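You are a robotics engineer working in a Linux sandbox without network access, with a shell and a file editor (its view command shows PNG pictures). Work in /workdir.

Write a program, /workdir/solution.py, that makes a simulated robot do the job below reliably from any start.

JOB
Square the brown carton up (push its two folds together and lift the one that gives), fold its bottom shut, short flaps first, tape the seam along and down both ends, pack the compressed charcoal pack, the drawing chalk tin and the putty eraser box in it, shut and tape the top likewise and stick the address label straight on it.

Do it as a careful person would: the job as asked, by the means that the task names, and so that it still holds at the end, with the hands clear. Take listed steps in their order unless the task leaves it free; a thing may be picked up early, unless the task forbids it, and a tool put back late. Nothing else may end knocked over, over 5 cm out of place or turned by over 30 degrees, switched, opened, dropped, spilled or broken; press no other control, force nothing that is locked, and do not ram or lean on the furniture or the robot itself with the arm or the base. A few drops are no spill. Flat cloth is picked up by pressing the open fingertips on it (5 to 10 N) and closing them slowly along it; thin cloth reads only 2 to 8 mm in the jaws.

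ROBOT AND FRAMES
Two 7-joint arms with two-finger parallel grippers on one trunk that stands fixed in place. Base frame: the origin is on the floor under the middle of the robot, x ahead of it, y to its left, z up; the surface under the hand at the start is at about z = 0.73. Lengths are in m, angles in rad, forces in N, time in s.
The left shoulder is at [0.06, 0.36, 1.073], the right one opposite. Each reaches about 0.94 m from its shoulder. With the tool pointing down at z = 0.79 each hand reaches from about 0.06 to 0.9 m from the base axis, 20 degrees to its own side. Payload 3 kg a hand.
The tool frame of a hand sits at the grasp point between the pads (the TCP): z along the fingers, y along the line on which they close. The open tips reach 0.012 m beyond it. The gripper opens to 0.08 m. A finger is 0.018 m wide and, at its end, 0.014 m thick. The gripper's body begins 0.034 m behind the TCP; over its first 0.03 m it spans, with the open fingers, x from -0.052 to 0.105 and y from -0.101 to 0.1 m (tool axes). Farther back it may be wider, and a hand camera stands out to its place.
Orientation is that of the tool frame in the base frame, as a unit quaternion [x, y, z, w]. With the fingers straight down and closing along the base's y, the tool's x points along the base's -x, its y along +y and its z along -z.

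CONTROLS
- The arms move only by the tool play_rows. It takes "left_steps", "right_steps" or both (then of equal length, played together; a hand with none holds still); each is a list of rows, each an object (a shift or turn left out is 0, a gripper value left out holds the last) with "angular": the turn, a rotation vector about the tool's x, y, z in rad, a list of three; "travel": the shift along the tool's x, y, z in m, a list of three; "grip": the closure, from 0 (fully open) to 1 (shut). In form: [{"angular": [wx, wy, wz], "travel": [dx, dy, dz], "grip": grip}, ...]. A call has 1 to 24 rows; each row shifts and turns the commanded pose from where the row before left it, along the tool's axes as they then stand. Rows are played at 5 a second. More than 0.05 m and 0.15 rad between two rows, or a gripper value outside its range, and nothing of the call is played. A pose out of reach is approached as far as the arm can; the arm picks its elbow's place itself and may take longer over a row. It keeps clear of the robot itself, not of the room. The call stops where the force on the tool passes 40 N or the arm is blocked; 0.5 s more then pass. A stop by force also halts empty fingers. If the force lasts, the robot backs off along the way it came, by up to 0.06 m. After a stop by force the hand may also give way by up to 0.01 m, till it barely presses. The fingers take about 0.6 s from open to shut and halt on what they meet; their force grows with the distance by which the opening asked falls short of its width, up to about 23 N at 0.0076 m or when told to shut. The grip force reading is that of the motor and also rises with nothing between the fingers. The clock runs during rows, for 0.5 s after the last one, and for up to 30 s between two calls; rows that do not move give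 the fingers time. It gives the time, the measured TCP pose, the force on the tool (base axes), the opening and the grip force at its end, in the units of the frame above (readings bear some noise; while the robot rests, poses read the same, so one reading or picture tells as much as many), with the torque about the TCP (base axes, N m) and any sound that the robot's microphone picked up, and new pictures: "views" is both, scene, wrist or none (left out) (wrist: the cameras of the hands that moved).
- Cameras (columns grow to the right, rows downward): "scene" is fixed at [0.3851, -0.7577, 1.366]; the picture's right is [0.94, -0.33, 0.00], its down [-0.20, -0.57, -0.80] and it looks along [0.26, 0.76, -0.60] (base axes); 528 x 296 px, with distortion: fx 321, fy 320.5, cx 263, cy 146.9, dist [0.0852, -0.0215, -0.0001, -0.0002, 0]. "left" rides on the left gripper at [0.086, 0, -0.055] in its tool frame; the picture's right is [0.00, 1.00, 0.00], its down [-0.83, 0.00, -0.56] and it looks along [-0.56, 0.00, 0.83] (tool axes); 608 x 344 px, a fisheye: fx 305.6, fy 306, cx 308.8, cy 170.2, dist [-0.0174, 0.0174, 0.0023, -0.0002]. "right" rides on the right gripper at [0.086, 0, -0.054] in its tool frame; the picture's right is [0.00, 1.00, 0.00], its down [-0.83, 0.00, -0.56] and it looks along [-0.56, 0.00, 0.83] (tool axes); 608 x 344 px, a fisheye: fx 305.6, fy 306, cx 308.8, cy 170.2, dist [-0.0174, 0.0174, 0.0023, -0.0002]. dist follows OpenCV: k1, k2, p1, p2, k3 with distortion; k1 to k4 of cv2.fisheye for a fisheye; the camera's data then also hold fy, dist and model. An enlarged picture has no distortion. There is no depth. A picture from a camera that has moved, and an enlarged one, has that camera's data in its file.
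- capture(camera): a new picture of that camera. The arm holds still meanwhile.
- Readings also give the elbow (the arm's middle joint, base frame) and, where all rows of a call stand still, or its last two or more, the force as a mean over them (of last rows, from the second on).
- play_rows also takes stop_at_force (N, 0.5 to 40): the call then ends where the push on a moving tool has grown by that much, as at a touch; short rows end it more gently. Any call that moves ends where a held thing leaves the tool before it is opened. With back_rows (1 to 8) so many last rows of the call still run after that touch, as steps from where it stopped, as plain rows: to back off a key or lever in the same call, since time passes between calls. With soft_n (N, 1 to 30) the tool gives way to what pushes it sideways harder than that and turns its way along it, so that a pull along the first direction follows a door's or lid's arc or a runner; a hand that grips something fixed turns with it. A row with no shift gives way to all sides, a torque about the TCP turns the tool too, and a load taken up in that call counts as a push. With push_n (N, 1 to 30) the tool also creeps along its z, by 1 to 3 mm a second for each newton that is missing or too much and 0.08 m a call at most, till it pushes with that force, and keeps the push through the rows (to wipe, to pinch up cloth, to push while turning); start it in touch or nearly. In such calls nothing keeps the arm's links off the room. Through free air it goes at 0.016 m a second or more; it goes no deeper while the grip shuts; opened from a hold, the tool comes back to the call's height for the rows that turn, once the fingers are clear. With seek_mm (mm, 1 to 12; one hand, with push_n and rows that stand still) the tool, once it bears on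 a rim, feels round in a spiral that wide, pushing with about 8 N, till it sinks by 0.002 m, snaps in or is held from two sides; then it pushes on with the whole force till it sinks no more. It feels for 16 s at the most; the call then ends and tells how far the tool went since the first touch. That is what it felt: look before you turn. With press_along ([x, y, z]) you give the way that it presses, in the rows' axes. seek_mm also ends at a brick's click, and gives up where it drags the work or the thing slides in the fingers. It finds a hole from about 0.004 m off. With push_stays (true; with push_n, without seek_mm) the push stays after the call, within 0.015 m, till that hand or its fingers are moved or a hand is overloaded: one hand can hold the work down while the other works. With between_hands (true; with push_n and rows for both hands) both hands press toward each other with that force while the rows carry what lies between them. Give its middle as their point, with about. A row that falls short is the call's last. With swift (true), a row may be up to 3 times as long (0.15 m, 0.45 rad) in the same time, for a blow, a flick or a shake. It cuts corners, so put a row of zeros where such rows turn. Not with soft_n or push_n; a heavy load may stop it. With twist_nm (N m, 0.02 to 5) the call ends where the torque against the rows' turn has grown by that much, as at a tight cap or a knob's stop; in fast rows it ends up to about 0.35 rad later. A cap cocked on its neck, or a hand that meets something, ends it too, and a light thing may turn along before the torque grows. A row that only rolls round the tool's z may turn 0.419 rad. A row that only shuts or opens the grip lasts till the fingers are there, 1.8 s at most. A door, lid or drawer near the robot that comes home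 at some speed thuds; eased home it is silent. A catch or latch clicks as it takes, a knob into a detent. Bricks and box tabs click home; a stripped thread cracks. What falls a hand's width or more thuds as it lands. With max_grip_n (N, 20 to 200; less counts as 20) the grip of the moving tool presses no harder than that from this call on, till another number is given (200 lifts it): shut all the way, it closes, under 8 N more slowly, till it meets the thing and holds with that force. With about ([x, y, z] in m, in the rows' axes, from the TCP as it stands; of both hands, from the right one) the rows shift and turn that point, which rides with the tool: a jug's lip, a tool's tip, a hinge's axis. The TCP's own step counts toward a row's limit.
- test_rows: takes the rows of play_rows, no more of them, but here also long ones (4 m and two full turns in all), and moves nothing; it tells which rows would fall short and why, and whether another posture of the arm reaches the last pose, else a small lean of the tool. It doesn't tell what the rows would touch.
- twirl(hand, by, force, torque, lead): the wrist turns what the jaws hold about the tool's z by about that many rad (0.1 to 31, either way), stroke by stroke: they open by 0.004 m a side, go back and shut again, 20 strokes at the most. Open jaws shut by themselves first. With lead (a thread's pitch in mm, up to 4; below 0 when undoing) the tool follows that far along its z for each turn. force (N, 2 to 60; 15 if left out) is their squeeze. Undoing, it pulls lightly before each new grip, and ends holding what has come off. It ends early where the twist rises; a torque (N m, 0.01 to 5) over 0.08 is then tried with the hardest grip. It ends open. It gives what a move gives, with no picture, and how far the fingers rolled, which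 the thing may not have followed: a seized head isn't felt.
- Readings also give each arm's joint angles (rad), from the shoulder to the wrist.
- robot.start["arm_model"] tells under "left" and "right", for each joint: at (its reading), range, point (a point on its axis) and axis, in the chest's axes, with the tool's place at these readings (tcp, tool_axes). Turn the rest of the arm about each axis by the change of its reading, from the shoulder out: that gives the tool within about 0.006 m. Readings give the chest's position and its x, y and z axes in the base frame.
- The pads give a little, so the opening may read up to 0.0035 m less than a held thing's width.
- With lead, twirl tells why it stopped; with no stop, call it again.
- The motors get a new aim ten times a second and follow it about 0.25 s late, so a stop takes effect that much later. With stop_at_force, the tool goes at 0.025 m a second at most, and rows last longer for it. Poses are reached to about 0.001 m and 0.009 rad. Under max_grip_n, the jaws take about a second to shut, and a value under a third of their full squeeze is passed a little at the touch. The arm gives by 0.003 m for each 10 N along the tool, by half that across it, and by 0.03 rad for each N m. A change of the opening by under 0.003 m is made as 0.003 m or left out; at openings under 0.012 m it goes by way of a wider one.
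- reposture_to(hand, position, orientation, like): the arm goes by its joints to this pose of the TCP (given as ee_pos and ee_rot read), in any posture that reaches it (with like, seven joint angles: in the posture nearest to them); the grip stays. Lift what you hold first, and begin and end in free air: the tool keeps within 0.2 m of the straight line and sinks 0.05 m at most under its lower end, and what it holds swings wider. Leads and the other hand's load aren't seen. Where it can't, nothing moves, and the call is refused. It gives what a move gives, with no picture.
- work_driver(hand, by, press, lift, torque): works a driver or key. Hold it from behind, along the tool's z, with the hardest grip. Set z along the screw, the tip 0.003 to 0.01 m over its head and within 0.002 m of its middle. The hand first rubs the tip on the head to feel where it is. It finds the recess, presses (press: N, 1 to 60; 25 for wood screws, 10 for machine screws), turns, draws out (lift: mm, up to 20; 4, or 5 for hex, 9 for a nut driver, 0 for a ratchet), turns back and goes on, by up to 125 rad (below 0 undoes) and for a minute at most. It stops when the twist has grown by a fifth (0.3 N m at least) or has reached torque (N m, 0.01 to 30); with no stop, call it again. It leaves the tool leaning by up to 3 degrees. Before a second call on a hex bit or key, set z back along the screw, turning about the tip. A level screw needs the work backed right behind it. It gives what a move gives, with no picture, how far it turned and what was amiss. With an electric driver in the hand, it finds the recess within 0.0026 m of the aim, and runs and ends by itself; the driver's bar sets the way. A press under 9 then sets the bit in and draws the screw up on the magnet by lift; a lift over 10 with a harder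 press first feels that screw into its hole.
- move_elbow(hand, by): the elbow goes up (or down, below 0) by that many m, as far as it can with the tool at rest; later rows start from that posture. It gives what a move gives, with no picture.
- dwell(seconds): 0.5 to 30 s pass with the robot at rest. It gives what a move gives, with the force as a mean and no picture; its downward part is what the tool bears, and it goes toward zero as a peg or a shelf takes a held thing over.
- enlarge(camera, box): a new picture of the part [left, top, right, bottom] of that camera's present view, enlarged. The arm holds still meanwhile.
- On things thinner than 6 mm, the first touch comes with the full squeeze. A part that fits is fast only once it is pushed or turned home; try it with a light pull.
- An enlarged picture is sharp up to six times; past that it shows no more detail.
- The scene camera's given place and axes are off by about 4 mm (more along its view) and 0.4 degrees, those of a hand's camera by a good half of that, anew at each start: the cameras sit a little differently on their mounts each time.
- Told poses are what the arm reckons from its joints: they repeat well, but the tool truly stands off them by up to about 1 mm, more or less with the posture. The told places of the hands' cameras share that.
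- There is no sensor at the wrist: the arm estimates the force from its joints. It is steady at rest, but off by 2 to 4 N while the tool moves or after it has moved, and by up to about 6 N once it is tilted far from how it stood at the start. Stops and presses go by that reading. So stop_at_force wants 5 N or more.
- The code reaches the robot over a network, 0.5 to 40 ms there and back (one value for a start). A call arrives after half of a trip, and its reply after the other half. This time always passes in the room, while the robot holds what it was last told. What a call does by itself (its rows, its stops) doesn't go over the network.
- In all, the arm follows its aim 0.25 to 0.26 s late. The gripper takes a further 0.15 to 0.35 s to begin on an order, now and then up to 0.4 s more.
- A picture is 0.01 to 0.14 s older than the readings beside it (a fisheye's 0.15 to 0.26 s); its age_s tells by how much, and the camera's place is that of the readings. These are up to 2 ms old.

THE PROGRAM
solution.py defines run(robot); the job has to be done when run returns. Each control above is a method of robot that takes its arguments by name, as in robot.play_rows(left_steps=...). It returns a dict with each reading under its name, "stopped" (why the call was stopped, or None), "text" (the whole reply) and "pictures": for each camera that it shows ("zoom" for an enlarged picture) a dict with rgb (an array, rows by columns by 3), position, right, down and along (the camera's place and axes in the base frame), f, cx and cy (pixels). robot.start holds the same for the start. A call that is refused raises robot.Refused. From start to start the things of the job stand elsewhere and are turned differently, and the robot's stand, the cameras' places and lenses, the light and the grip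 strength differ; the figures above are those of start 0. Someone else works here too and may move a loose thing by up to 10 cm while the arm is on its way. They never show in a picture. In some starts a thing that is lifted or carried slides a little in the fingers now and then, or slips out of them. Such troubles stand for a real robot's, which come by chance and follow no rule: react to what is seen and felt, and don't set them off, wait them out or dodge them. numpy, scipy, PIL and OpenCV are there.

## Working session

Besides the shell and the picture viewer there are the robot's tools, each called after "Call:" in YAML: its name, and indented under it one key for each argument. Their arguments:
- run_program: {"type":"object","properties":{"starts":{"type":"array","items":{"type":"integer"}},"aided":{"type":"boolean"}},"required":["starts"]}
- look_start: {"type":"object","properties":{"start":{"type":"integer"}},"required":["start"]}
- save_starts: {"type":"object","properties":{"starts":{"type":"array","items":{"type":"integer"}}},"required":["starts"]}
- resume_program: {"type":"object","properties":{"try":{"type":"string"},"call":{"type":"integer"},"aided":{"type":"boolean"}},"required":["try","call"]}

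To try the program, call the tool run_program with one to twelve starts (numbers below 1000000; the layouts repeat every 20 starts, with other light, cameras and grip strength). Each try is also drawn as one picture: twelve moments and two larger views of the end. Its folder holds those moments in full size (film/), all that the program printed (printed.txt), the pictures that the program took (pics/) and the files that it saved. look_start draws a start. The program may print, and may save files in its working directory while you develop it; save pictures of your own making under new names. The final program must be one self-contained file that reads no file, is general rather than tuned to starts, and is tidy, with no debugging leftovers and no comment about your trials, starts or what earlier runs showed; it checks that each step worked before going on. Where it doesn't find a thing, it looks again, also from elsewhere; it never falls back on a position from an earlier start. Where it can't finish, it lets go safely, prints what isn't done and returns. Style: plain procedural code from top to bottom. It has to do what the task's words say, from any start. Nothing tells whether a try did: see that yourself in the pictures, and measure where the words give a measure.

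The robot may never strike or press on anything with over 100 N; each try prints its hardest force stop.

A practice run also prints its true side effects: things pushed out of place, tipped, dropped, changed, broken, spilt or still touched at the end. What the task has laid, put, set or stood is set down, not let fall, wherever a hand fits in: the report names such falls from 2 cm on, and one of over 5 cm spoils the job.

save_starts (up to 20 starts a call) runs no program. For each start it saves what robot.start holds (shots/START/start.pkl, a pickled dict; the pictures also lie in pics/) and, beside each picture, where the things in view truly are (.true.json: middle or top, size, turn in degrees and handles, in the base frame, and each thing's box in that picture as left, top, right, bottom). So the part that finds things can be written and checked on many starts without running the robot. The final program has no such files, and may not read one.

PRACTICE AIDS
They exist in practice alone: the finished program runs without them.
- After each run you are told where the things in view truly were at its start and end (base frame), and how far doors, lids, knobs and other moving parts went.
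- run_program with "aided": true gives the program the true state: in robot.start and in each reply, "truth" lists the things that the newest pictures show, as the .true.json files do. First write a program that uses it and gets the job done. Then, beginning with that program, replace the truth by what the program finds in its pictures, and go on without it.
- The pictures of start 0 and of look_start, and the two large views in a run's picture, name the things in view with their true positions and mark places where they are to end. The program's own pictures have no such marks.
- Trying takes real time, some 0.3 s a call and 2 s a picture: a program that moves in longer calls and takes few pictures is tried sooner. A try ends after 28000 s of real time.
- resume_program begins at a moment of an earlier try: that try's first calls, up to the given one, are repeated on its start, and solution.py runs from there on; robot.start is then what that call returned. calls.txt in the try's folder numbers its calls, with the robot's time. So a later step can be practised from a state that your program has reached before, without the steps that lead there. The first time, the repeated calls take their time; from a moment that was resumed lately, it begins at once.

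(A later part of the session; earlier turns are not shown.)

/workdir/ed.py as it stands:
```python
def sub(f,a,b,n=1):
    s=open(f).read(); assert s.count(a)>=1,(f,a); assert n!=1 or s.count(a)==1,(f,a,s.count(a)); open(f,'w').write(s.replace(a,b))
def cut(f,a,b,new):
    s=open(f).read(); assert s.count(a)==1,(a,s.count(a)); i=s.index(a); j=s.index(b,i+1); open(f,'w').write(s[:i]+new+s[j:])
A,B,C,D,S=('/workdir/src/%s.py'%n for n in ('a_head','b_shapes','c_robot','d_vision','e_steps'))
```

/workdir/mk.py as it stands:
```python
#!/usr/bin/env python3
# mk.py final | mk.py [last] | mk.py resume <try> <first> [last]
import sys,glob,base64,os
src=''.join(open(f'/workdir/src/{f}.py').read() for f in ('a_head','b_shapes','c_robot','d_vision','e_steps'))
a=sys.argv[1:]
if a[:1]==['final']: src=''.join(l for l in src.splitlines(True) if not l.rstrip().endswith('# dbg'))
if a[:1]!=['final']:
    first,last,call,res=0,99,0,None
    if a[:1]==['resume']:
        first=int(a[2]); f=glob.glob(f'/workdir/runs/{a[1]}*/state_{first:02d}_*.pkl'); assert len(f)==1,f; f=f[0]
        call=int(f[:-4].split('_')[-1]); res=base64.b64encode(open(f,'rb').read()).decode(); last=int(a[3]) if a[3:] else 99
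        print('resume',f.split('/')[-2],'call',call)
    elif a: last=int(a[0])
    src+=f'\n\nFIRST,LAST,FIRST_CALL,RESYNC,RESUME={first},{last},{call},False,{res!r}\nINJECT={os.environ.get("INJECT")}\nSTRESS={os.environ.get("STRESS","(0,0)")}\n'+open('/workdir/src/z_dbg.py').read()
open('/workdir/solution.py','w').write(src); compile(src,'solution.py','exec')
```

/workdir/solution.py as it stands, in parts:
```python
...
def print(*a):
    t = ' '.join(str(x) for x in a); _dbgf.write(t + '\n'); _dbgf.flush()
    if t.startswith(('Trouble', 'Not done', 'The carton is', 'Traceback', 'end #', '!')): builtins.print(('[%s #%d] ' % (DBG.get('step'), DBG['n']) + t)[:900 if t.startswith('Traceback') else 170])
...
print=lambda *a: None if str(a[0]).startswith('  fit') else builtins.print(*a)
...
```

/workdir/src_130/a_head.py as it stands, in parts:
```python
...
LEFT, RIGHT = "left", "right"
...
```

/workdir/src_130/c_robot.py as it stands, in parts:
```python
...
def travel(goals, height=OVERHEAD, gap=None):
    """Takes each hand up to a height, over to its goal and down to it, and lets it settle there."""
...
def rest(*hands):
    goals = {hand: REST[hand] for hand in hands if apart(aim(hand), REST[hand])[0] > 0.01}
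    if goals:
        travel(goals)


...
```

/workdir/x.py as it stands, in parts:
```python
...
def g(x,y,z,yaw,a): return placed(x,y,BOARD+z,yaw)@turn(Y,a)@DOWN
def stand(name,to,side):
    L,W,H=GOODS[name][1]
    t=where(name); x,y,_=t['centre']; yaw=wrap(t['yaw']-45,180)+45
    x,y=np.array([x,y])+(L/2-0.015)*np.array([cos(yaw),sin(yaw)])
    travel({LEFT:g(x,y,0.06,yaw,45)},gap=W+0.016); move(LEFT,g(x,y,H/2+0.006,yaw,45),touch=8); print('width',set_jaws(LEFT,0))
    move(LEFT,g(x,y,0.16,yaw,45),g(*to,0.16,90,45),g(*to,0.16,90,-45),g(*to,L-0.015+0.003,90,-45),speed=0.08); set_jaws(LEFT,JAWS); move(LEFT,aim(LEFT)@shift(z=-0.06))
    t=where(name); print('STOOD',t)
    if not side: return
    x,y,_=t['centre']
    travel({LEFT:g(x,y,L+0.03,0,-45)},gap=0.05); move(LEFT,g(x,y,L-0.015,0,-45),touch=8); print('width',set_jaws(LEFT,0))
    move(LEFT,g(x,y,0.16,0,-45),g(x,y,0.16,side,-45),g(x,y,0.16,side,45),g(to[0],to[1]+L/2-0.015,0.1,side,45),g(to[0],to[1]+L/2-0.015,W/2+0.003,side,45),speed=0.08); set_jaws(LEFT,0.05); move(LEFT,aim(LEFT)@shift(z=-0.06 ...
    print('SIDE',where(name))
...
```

Call:
resume_program:
  try: "130_start262"
  call: 225
  aided: true

```text
start 262: the program ran to its end; ended at 461 s after 20 calls; force stops 0; side effects: parcel sticks is still touched; picture: runs/135_start262/film.png
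truly, at the start (base frame, m): brown carton middle [0.698, -0.082, 0.732], turned -92.0 degrees; compressed charcoal pack middle [0.607, 0.13, 0.76], turned 88.0 degrees; brown carton inside top [0.658, -0.081, 0.813], turned -92.0 degrees; drawing chalk tin middle [0.696, 0.112, 0.759], turned 88.0 degrees; putty eraser box middle [0.69, 0.227, 0.765], turned 178.0 degrees; address label middle [0.818, 0.122, 0.805], turned -85.0 degrees; brown carton back bottom flap middle [0.607, -0.24, 0.741], turned to 0.0 degrees (shut 90.0, open 0.0); brown carton right bottom flap middle [0.61, -0.27, 0.735], turned to -0.0 degrees (shut 90.0, open 0.0); brown carton back wall middle [0.693, -0.242, 0.741], turned to 178.0 degrees (shut 90.0, open 0.0); brown carton right wall middle [0.693, -0.273, 0.735], turned to 2.0 degrees (shut 90.0, open 0.0); brown carton front bottom flap middle [0.611, -0.08, 0.732], turned to 0.0 degrees (shut 90.0, open 0.0); brown carton left bottom flap middle [0.616, -0.05, 0.738], turned to 0.0 degrees (shut 90.0, open 0.0); order board middle [0.653, 0.158, 0.746], turned 88.0 degrees; brown carton back top flap middle [0.78, -0.245, 0.741], turned to 0.0 degrees (shut 90.0, open 0.0); brown carton left wall middle [0.699, -0.052, 0.738], turned to 2.0 degrees (shut 90.0, open 0.0); brown carton front top flap middle [0.784, -0.085, 0.732], turned to 0.0 degrees (shut 90.0, open 0.0)
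truly, at the end (base frame, m): brown carton middle [0.609, -0.25, 0.777], turned -180.0 degrees; compressed charcoal pack middle [0.622, 0.152, 0.859], turned -57.0 degrees; brown carton inside top [0.609, -0.169, 0.738], turned -180.0 degrees; drawing chalk tin middle [0.696, 0.112, 0.759], turned 88.0 degrees; putty eraser box middle [0.69, 0.227, 0.765], turned 178.0 degrees; address label middle [0.818, 0.122, 0.805], turned -85.0 degrees; order board middle [0.653, 0.158, 0.746], turned 88.0 degrees; brown carton back top flap middle [0.602, -0.056, 0.849], turned to -49.6 degrees (shut 90.0, open 0.0); label feeder middle [0.844, 0.124, 0.767], turned -85.0 degrees; brown carton back wall middle [0.602, -0.087, 0.777], turned to 92.4 degrees (shut 90.0, open 0.0); brown carton back bottom flap middle [0.602, -0.128, 0.732], turned to 90.1 degrees (shut 90.0, open 0.0); brown carton left top flap middle [0.717, -0.168, 0.86], turned to 0.0 degrees (shut 90.0, open 0.0); brown carton right top flap middle [0.494, -0.169, 0.86], turned to -0.0 degrees (shut 90.0, open 0.0); brown carton left wall middle [0.717, -0.168, 0.777], turned to 87.6 degrees (shut 90.0, open 0.0); brown carton right wall middle [0.494, -0.169, 0.777], turned to 87.6 degrees (shut 90.0, open 0.0); brown carton left bottom flap middle [0.677, -0.17, 0.736], turned to 89.9 degrees (shut 90.0, open 0.0)
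truly, parts that move: brown carton back bottom flap turns from 90 (shut) to 0 (open) degrees: 0 at the start, -2.3 to 90.3 on the way, 90.1 at the end; brown carton right bottom flap turns from 90 (shut) to 0 (open) degrees: -0 at the start, -0 to 149.3 on the way, 89.9 at the end; brown carton back wall turns from 90 (shut) to 0 (open) degrees: 178 at the start, 45 to 178 on the way, 92.4 at the end; brown carton right wall turns from 90 (shut) to 0 (open) degrees: 2 at the start, 2 to 135 on the way, 87.6 at the end; brown carton front bottom flap turns from 90 (shut) to 0 (open) degrees: 0 at the start, 0 to 90.3 on the way, 90.1 at the end; brown carton left bottom flap turns from 90 (shut) to 0 (open) degrees: 0 at the start, 0 to 153.1 on the way, 89.9 at the end; brown carton back top flap turns from 90 (shut) to 0 (open) degrees: 0 at the start, -86.2 to 1 on the way, -49.6 at the end; brown carton left wall turns from 90 (shut) to 0 (open) degrees: 2 at the start, 2 to 135 on the way, 87.6 at the end
width 0.0499
STOOD {'centre': [0.622, 0.154, 0.813], 'yaw': 177.0, 'tilt': 90}
width 0.0238
   #245 stand:1851 left hand out of reach, approached as far as the arm can: row 11 (row 11: joint 2, 7 at its end (1 is at the shoulder); short by 0.002 m and 0.14 rad)
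Traceback (most recent call last):
  File "solution.py", line 1794, in run
    try: _run(robot)
         ~~~~^^^^^^^
  File "solution.py", line 1861, in _run
    begin(robot); experiment()
                  ~~~~~~~~~~^^
  File "solution.py", line 1857, in experiment
    stand(name,(0.62,0.14),90); STATE['foot'].pop(name,None)
    ~~~~~^^^^^^^^^^^^^^^^^^^^^
  File "solution.py", line 1851, in stand
    move(LEFT,g(x,y,0.16,0,-45),g(x,y,0.16,side,-45),g(x,y,0.16,side,45),g(to[0],to[1]+L/2-0.015,0.1,side,45),g(to[0],to[1]+L/2-0.015,W/2+0.003,side,45),speed=0.08); set_jaws(LEFT,0.05); move(LEFT,aim(LEFT)@shift(z=-0.06))
    ~~~~^^^^^^^^^^^^^^^^^^^^^^^^^^^^^^^^^^^^^^^^^^^^^^^^^^^^^^^^^^^^^^^^^^^^^^^^^^^^^^^^^^^^^^^^^^^^^^^^^^^^^^^^^^^^^^^^^^^^^^^^^^^^^^^^^^^^^^^^^^^^^^^^^^^^^^^^^^^^
  File "solution.py", line 416, in move
    return play({hand: poses}, **options)
  File "solution.py", line 397, in play
    expect(not reply["stopped"] and not short, reply["stopped"] or "a pose is out of reach")
    ~~~~~~^^^^^^^^^^^^^^^^^^^^^^^^^^^^^^^^^^^^^^^^^^^^^^^^^^^^^^^^^^^^^^^^^^^^^^^^^^^^^^^^^^
  File "solution.py", line 513, in expect
    raise kind(complaint)
<run_path>.Trouble: a pose is out of reach

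end #245 t461 cpu 1
```

```bash
cd /workdir && python3 - <<'E'
from ed import *
sub('x.py',"g(x,y,0.16,side,-45),g(x,y,0.16,side,45)","g(x,y,0.2,0,0),g(x,y,0.16,0,45),g(x,y,0.16,side,45)")
sub('x.py',"    travel({LEFT:g(x,y,L+0.03,0,-45)}","    rest(LEFT); travel({LEFT:g(x,y,L+0.03,0,-45)}")
E
python3 mkx.py 130_start262 10 225 x.py
```

```text
(no output)
```

Call:
resume_program:
  try: "130_start262"
  call: 225
  aided: true

```text
start 262: the program ran to its end; ended at 467 s after 22 calls; force stops 0; side effects: parcel sticks is still touched; picture: runs/136_start262/film.png
truly, at the start (base frame, m): brown carton middle [0.698, -0.082, 0.732], turned -92.0 degrees; compressed charcoal pack middle [0.607, 0.13, 0.76], turned 88.0 degrees; brown carton inside top [0.658, -0.081, 0.813], turned -92.0 degrees; drawing chalk tin middle [0.696, 0.112, 0.759], turned 88.0 degrees; putty eraser box middle [0.69, 0.227, 0.765], turned 178.0 degrees; address label middle [0.818, 0.122, 0.805], turned -85.0 degrees; brown carton back bottom flap middle [0.607, -0.24, 0.741], turned to 0.0 degrees (shut 90.0, open 0.0); brown carton right bottom flap middle [0.61, -0.27, 0.735], turned to -0.0 degrees (shut 90.0, open 0.0); brown carton back wall middle [0.693, -0.242, 0.741], turned to 178.0 degrees (shut 90.0, open 0.0); brown carton right wall middle [0.693, -0.273, 0.735], turned to 2.0 degrees (shut 90.0, open 0.0); brown carton front bottom flap middle [0.611, -0.08, 0.732], turned to 0.0 degrees (shut 90.0, open 0.0); brown carton left bottom flap middle [0.616, -0.05, 0.738], turned to 0.0 degrees (shut 90.0, open 0.0); order board middle [0.653, 0.158, 0.746], turned 88.0 degrees; brown carton back top flap middle [0.78, -0.245, 0.741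], turned to 0.0 degrees (shut 90.0, open 0.0); brown carton left wall middle [0.699, -0.052, 0.738], turned to 2.0 degrees (shut 90.0, open 0.0); brown carton front top flap middle [0.784, -0.085, 0.732], turned to 0.0 degrees (shut 90.0, open 0.0)
truly, at the end (base frame, m): brown carton middle [0.609, -0.25, 0.777], turned -180.0 degrees; compressed charcoal pack middle [0.593, 0.111, 0.904], turned 54.0 degrees; brown carton inside top [0.609, -0.169, 0.738], turned -180.0 degrees; drawing chalk tin middle [0.696, 0.112, 0.759], turned 88.0 degrees; putty eraser box middle [0.69, 0.227, 0.765], turned 178.0 degrees; address label middle [0.818, 0.122, 0.805], turned -85.0 degrees; order board middle [0.653, 0.158, 0.746], turned 88.0 degrees; brown carton back top flap middle [0.602, -0.056, 0.849], turned to -49.6 degrees (shut 90.0, open 0.0); label feeder middle [0.844, 0.124, 0.767], turned -85.0 degrees; brown carton back wall middle [0.602, -0.087, 0.777], turned to 92.4 degrees (shut 90.0, open 0.0); brown carton back bottom flap middle [0.602, -0.128, 0.732], turned to 90.1 degrees (shut 90.0, open 0.0); brown carton left top flap middle [0.717, -0.168, 0.86], turned to 0.0 degrees (shut 90.0, open 0.0); brown carton right top flap middle [0.494, -0.169, 0.86], turned to -0.0 degrees (shut 90.0, open 0.0); brown carton left wall middle [0.717, -0.168, 0.777], turned to 87.6 degrees (shut 90.0, open 0.0); brown carton right wall middle [0.494, -0.169, 0.777], turned to 87.6 degrees (shut 90.0, open 0.0); brown carton left bottom flap middle [0.677, -0.17, 0.736], turned to 89.9 degrees (shut 90.0, open 0.0)
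truly, parts that move: brown carton back bottom flap turns from 90 (shut) to 0 (open) degrees: 0 at the start, 0 to 90.1 on the way, 90.1 at the end; brown carton right bottom flap turns from 90 (shut) to 0 (open) degrees: -0 at the start, -0 to 89.9 on the way, 89.9 at the end; brown carton back wall turns from 90 (shut) to 0 (open) degrees: 178 at the start, 92.4 to 178 on the way, 92.4 at the end; brown carton right wall turns from 90 (shut) to 0 (open) degrees: 2 at the start, 2 to 87.6 on the way, 87.6 at the end; brown carton front bottom flap turns from 90 (shut) to 0 (open) degrees: 0 at the start, 0 to 90.1 on the way, 90.1 at the end; brown carton left bottom flap turns from 90 (shut) to 0 (open) degrees: 0 at the start, 0 to 89.9 on the way, 89.9 at the end; brown carton back top flap turns from 90 (shut) to 0 (open) degrees: 0 at the start, -49.6 to 0 on the way, -49.6 at the end; brown carton left wall turns from 90 (shut) to 0 (open) degrees: 2 at the start, 2 to 87.6 on the way, 87.6 at the end
width 0.0499
STOOD {'centre': [0.622, 0.155, 0.813], 'yaw': 178.0, 'tilt': 90}
width 0.0238
   #247 stand:1851 the left forearm leant on something, up to 42 N stopped in row 24 (left hand): the arm was blocked (forearm on something outside); the commanded pose is now the
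Traceback (most recent call last):
  File "solution.py", line 1794, in run
    try: _run(robot)
         ~~~~^^^^^^^
  File "solution.py", line 1861, in _run
    begin(robot); experiment()
                  ~~~~~~~~~~^^
  File "solution.py", line 1857, in experiment
    stand(name,(0.62,0.14),90); STATE['foot'].pop(name,None)
    ~~~~~^^^^^^^^^^^^^^^^^^^^^
  File "solution.py", line 1851, in stand
    move(LEFT,g(x,y,0.16,0,-45),g(x,y,0.2,0,0),g(x,y,0.16,0,45),g(x,y,0.16,side,45),g(to[0],to[1]+L/2-0.015,0.1,side,45),g(to[0],to[1]+L/2-0.015,W/2+0.003,side,45),speed=0.08); set_jaws(LEFT,0.05); move(LEFT,aim(LEFT)@shift(z=-0.06))
    ~~~~^^^^^^^^^^^^^^^^^^^^^^^^^^^^^^^^^^^^^^^^^^^^^^^^^^^^^^^^^^^^^^^^^^^^^^^^^^^^^^^^^^^^^^^^^^^^^^^^^^^^^^^^^^^^^^^^^^^^^^^^^^^^^^^^^^^^^^^^^^^^^^^^^^^^^^^^^^^^^^^^^^^^^^^
  File "solution.py", line 416, in move
    return play({hand: poses}, **options)
  File "solution.py", line 397, in play
    expect(not reply["stopped"] and not short, reply["stopped"] or "a pose is out of reach")
    ~~~~~~^^^^^^^^^^^^^^^^^^^^^^^^^^^^^^^^^^^^^^^^^^^^^^^^^^^^^^^^^^^^^^^^^^^^^^^^^^^^^^^^^^
  File "solution.py", line 513, in expect
    raise kind(complaint)
<run_path>.Trouble: stopped in row 24 (left hand): the arm was blocked (forearm on something outside); the commanded pose is now the measured one

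end #247 t467 cpu 1
```

```bash
cd /workdir && python3 - <<'E'
from ed import *
sub('x.py',"g(to[0],to[1]+L/2-0.015,0.1,side,45),g(to[0],to[1]+L/2-0.015,W/2+0.003,side,45)","g(to[0]+0.003,to[1]-L/2+0.03,0.1,side,45),g(to[0]+0.003,to[1]-L/2+0.03,W/2+0.003,side,45)")
sub('x.py',"stand(name,(0.62,0.14),90)","stand(name,(0.615,0.14),-80)")
E
python3 mkx.py 130_start262 10 225 x.py
```

```text
(no output)
```

Call:
resume_program:
  try: "130_start262"
  call: 225
  aided: true

```text
start 262: the program ran to its end; ended at 516 s after 45 calls; force stops 0; side effects: none; picture: runs/137_start262/film.png
truly, at the start (base frame, m): brown carton middle [0.698, -0.082, 0.732], turned -92.0 degrees; compressed charcoal pack middle [0.607, 0.13, 0.76], turned 88.0 degrees; brown carton inside top [0.658, -0.081, 0.813], turned -92.0 degrees; drawing chalk tin middle [0.696, 0.112, 0.759], turned 88.0 degrees; putty eraser box middle [0.69, 0.227, 0.765], turned 178.0 degrees; address label middle [0.818, 0.122, 0.805], turned -85.0 degrees; brown carton back bottom flap middle [0.607, -0.24, 0.741], turned to 0.0 degrees (shut 90.0, open 0.0); brown carton right bottom flap middle [0.61, -0.27, 0.735], turned to -0.0 degrees (shut 90.0, open 0.0); brown carton back wall middle [0.693, -0.242, 0.741], turned to 178.0 degrees (shut 90.0, open 0.0); brown carton right wall middle [0.693, -0.273, 0.735], turned to 2.0 degrees (shut 90.0, open 0.0); brown carton front bottom flap middle [0.611, -0.08, 0.732], turned to 0.0 degrees (shut 90.0, open 0.0); brown carton left bottom flap middle [0.616, -0.05, 0.738], turned to 0.0 degrees (shut 90.0, open 0.0); order board middle [0.653, 0.158, 0.746], turned 88.0 degrees; brown carton back top flap middle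 [0.78, -0.245, 0.741], turned to 0.0 degrees (shut 90.0, open 0.0); brown carton left wall middle [0.699, -0.052, 0.738], turned to 2.0 degrees (shut 90.0, open 0.0); brown carton front top flap middle [0.784, -0.085, 0.732], turned to 0.0 degrees (shut 90.0, open 0.0)
truly, at the end (base frame, m): brown carton middle [0.603, -0.281, 0.777], turned 178.0 degrees; compressed charcoal pack middle [0.626, 0.155, 0.76], turned -80.0 degrees; brown carton inside top [0.606, -0.199, 0.738], turned 178.0 degrees; drawing chalk tin middle [0.696, 0.112, 0.759], turned 88.0 degrees; putty eraser box middle [0.69, 0.227, 0.765], turned 178.0 degrees; address label middle [0.818, 0.122, 0.805], turned -85.0 degrees; order board middle [0.653, 0.158, 0.746], turned 88.0 degrees; brown carton back top flap middle [0.604, -0.086, 0.849], turned to -49.5 degrees (shut 90.0, open 0.0); brown carton back wall middle [0.603, -0.117, 0.777], turned to 92.4 degrees (shut 90.0, open 0.0); label feeder middle [0.844, 0.124, 0.767], turned -85.0 degrees; brown carton front top flap middle [0.602, -0.312, 0.85], turned to -48.8 degrees (shut 90.0, open 0.0); brown carton right top flap middle [0.491, -0.195, 0.86], turned to -0.0 degrees (shut 90.0, open 0.0); brown carton left top flap middle [0.715, -0.203, 0.86], turned to 0.0 degrees (shut 90.0, open 0.0); brown carton back bottom flap middle [0.601, -0.158, 0.732], turned to 90.1 degrees (shut 90.0, open 0.0); brown carton right wall middle [0.491, -0.195, 0.777], turned to 87.6 degrees (shut 90.0, open 0.0); red tape gun middle [0.714, -0.692, 0.759], turned 0.0 degrees
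truly, parts that move: brown carton back bottom flap turns from 90 (shut) to 0 (open) degrees: 0 at the start, 0 to 90.1 on the way, 90.1 at the end; brown carton right bottom flap turns from 90 (shut) to 0 (open) degrees: -0 at the start, -0 to 89.9 on the way, 89.8 at the end; brown carton back wall turns from 90 (shut) to 0 (open) degrees: 178 at the start, 92.4 to 178 on the way, 92.4 at the end; brown carton right wall turns from 90 (shut) to 0 (open) degrees: 2 at the start, 2 to 87.6 on the way, 87.6 at the end; brown carton front bottom flap turns from 90 (shut) to 0 (open) degrees: 0 at the start, 0 to 90.1 on the way, 90.1 at the end; brown carton left bottom flap turns from 90 (shut) to 0 (open) degrees: 0 at the start, 0 to 89.9 on the way, 89.8 at the end; brown carton back top flap turns from 90 (shut) to 0 (open) degrees: 0 at the start, -74.5 to 0 on the way, -49.5 at the end; brown carton left wall turns from 90 (shut) to 0 (open) degrees: 2 at the start, 2 to 87.6 on the way, 87.6 at the end
width 0.0499
STOOD {'centre': [0.617, 0.155, 0.813], 'yaw': 1.0, 'tilt': 90}
width 0.0238
SIDE {'centre': [0.61, 0.151, 0.773], 'yaw': -81.0, 'tilt': 90}
AFTER {'centre': [0.626, 0.155, 0.76], 'yaw': -80.0, 'tilt': 0}
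end #270 t516 cpu 4
```

```bash
cd /workdir && ./lg 137_start262 244 270 | awk '{print $1,$3,$4,$5}' | cut -c1-90 | paste - <(./lg 137_start262 244 270 | grep -o 'c\[[^]]*\]\|^[0-9]* t' | awk '/^[0-9]+ t/{if(NR>1)print c; c="-"; next}{c=$0}END{print c}')
```

```text
244 travel:497| L[0.6168,0.1546,0.908] F[-1.0,1.2,-0.9]	c[0.609,-0.25,0.777]
245 stand:1850| L[0.6171,0.1548,0.8633] F[0.3,0.4,-0.2]	c[0.609,-0.25,0.777]
246 set_jaws:425| L[0.6169,0.1548,0.8634] F[0.0,0.3,-0.2]	c[0.609,-0.25,0.777]
247 stand:1851| L[0.6165,0.1549,0.9086] F[0.0,-0.4,-0.3]	c[0.609,-0.25,0.777]
248 stand:1851| L[0.6184,0.1049,0.7776] F[0.7,1.3,6.2]	c[0.607,-0.268,0.777]
249 set_jaws:425| L[0.6186,0.1046,0.7783] F[0.0,-0.4,3.0]	c[0.607,-0.268,0.777]
250 stand:1851| L[0.6253,0.0636,0.8186] F[-1.2,0.7,1.5]	c[0.603,-0.281,0.777]
251 straighten:477| L[0.6251,0.064,1.061] F[0.0,-0.1,-0.5]	c[0.603,-0.281,0.777]
252 repo straighten:480| L[0.6248,0.0637,1.0609]	c[0.603,-0.281,0.777]
253 travel:497| L[0.5887,0.1504,1.0288] F[0.1,-0.2,0.1]	c[0.603,-0.281,0.777]
255 straighten:477| L[0.5885,0.1506,1.0597] F[-0.2,-0.5,-0.3]	c[0.603,-0.281,0.777]
256 repo straighten:480| L[0.5257,0.1297,1.0603]	c[0.603,-0.281,0.777]
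257 travel:497| L[0.527,0.1301,1.0462] F[-0.6,-1.1,0.6]	c[0.603,-0.281,0.777]
259 travel:497| L[0.5666,0.2002,1.0458] F[-0.1,-0.3,0.4]	c[0.603,-0.281,0.777]
261 travel:497| L[0.6217,0.1527,0.8346] F[-0.4,0.8,-0.3]	c[0.603,-0.281,0.777]
262 topple:1407| L[0.6216,0.1529,0.8145] F[0.5,-1.0,-0.4]	c[0.603,-0.281,0.777]
263 topple:1408| L[0.6612,0.1607,0.8002] F[-0.6,-0.4,-0.8]	c[0.603,-0.281,0.777]
264 topple:1408| L[0.6707,0.1628,0.8234] F[-0.4,0.6,-0.2]	c[0.603,-0.281,0.777]
265 travel:497| L[0.5111,0.0948,1.1091] F[-0.2,0.5,0.0]	c[0.603,-0.281,0.777]
267 travel:497| L[0.608,0.2628,1.1091] F[-0.1,-0.4,0.5]	c[0.603,-0.281,0.777]
269 travel:497| L[0.5886,0.1494,1.0287] F[-0.6,1.2,-0.1]	c[0.603,-0.281,0.777]
```

```bash
cd /workdir && python3 mk.py final && grep -n -i -E "dbg|truth|STRESS|INJECT|open\(|pickle|start [0-9]|trial|batch" solution.py; awk 'length>130{print FILENAME": "FNR": "length}' solution.py; python3 -m pyflakes solution.py 2>&1 | head; wc -l solution.py; python3 - <<'E'
import ast,re
s=open('/workdir/solution.py').read(); t=ast.parse(s)
names=[n.name for n in t.body if isinstance(n,(ast.FunctionDef,ast.ClassDef))]
for n in t.body:
    if isinstance(n,ast.Assign):
        for a in n.targets: names+=[x.id for x in ast.walk(a) if isinstance(x,ast.Name)]
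print([n for n in names if len(re.findall(r'\b'+n+r'\b',s))<2])
E
sed -n '/^def topple/,/^def way_clear/p' solution.py; cp solution.py cand_138.py
```

```text
943:def break_folds_open(near, lean):
982:    expect(any(break_folds_open(near, lean) for lean in (25, 20, 30)), "neither fold of the flat carton gives")
python3.13: No module named pyflakes
1711 solution.py
['run']
def topple(name, tall):
    """Tips over a thing that stands on the board: print up if it is known by that, or else toward the board's middle."""
    colour, (_, _, height) = GOODS[name]
    x, y, yaw = STATE[name]
    frame = placed(x, y, BOARD, wrap(yaw + 135, 180) - 45)
    side = np.sign(frame[:2, 0] @ (turn(Z, yaw)[:2, 1] if colour == "print" else STATE["board"] - (x, y)))

    def pull(angle, gap=-0.002):      # on the front edge of its top: pushed from behind, it would only slide
        point = apply(shift(side * height / 2) @ turn(Y, side * angle), (-side * 0.0085, 0, tall + gap))
        return frame @ fingertip(point, shift(), side * FINGER_HALF)

    travel({LEFT: pull(0, 0.025)}, gap=0)
    move(LEFT, pull(0, 0.004), speed=0.04)
    move(LEFT, *map(pull, range(0, 51, 10)), pull(40, 0.025), speed=0.012)


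def find_dropped(name):
    """Finds out from two sides whether a thing lies on the board, on the table or in the carton, or has to be laid flat."""
    colour, size = GOODS[name]
    rests = [(BOARD, tall) for tall in size] + [(TABLE, size[2]), (stack_top(), size[2])]
    views = []
    for heading, distance, reach in ((0, 0.38, 0.2), (60, 0.38, 0.2), (-30, 0.45, 0.3), (90, 0.45, 0.3)):
        views = views[-1:] + look_at((*STATE[name][:2], TABLE + 0.03), [LEFT], heading, distance, 64)
        if len(views) < 2:
            continue
        fits = [spot(views, colour, dropped_shape(name, *lie), (*STATE[name][:2], -90), (0.03, 0.03, 20),
                     reach, range(-90, 90, 15), 0.01) for lie in rests]
        (foot, tall), (numbers, match) = max(zip(rests, fits), key=lambda found: found[1][1])
        if match > LIKELY:
            STATE[name] = numbers
            if tall == size[2]:
                STATE["foot"][name] = foot
                return
            topple(name, tall)
            views = []
    raise Trouble(f"the {name} is not seen lying flat")


def way_clear(name, neighbours, margin):
```

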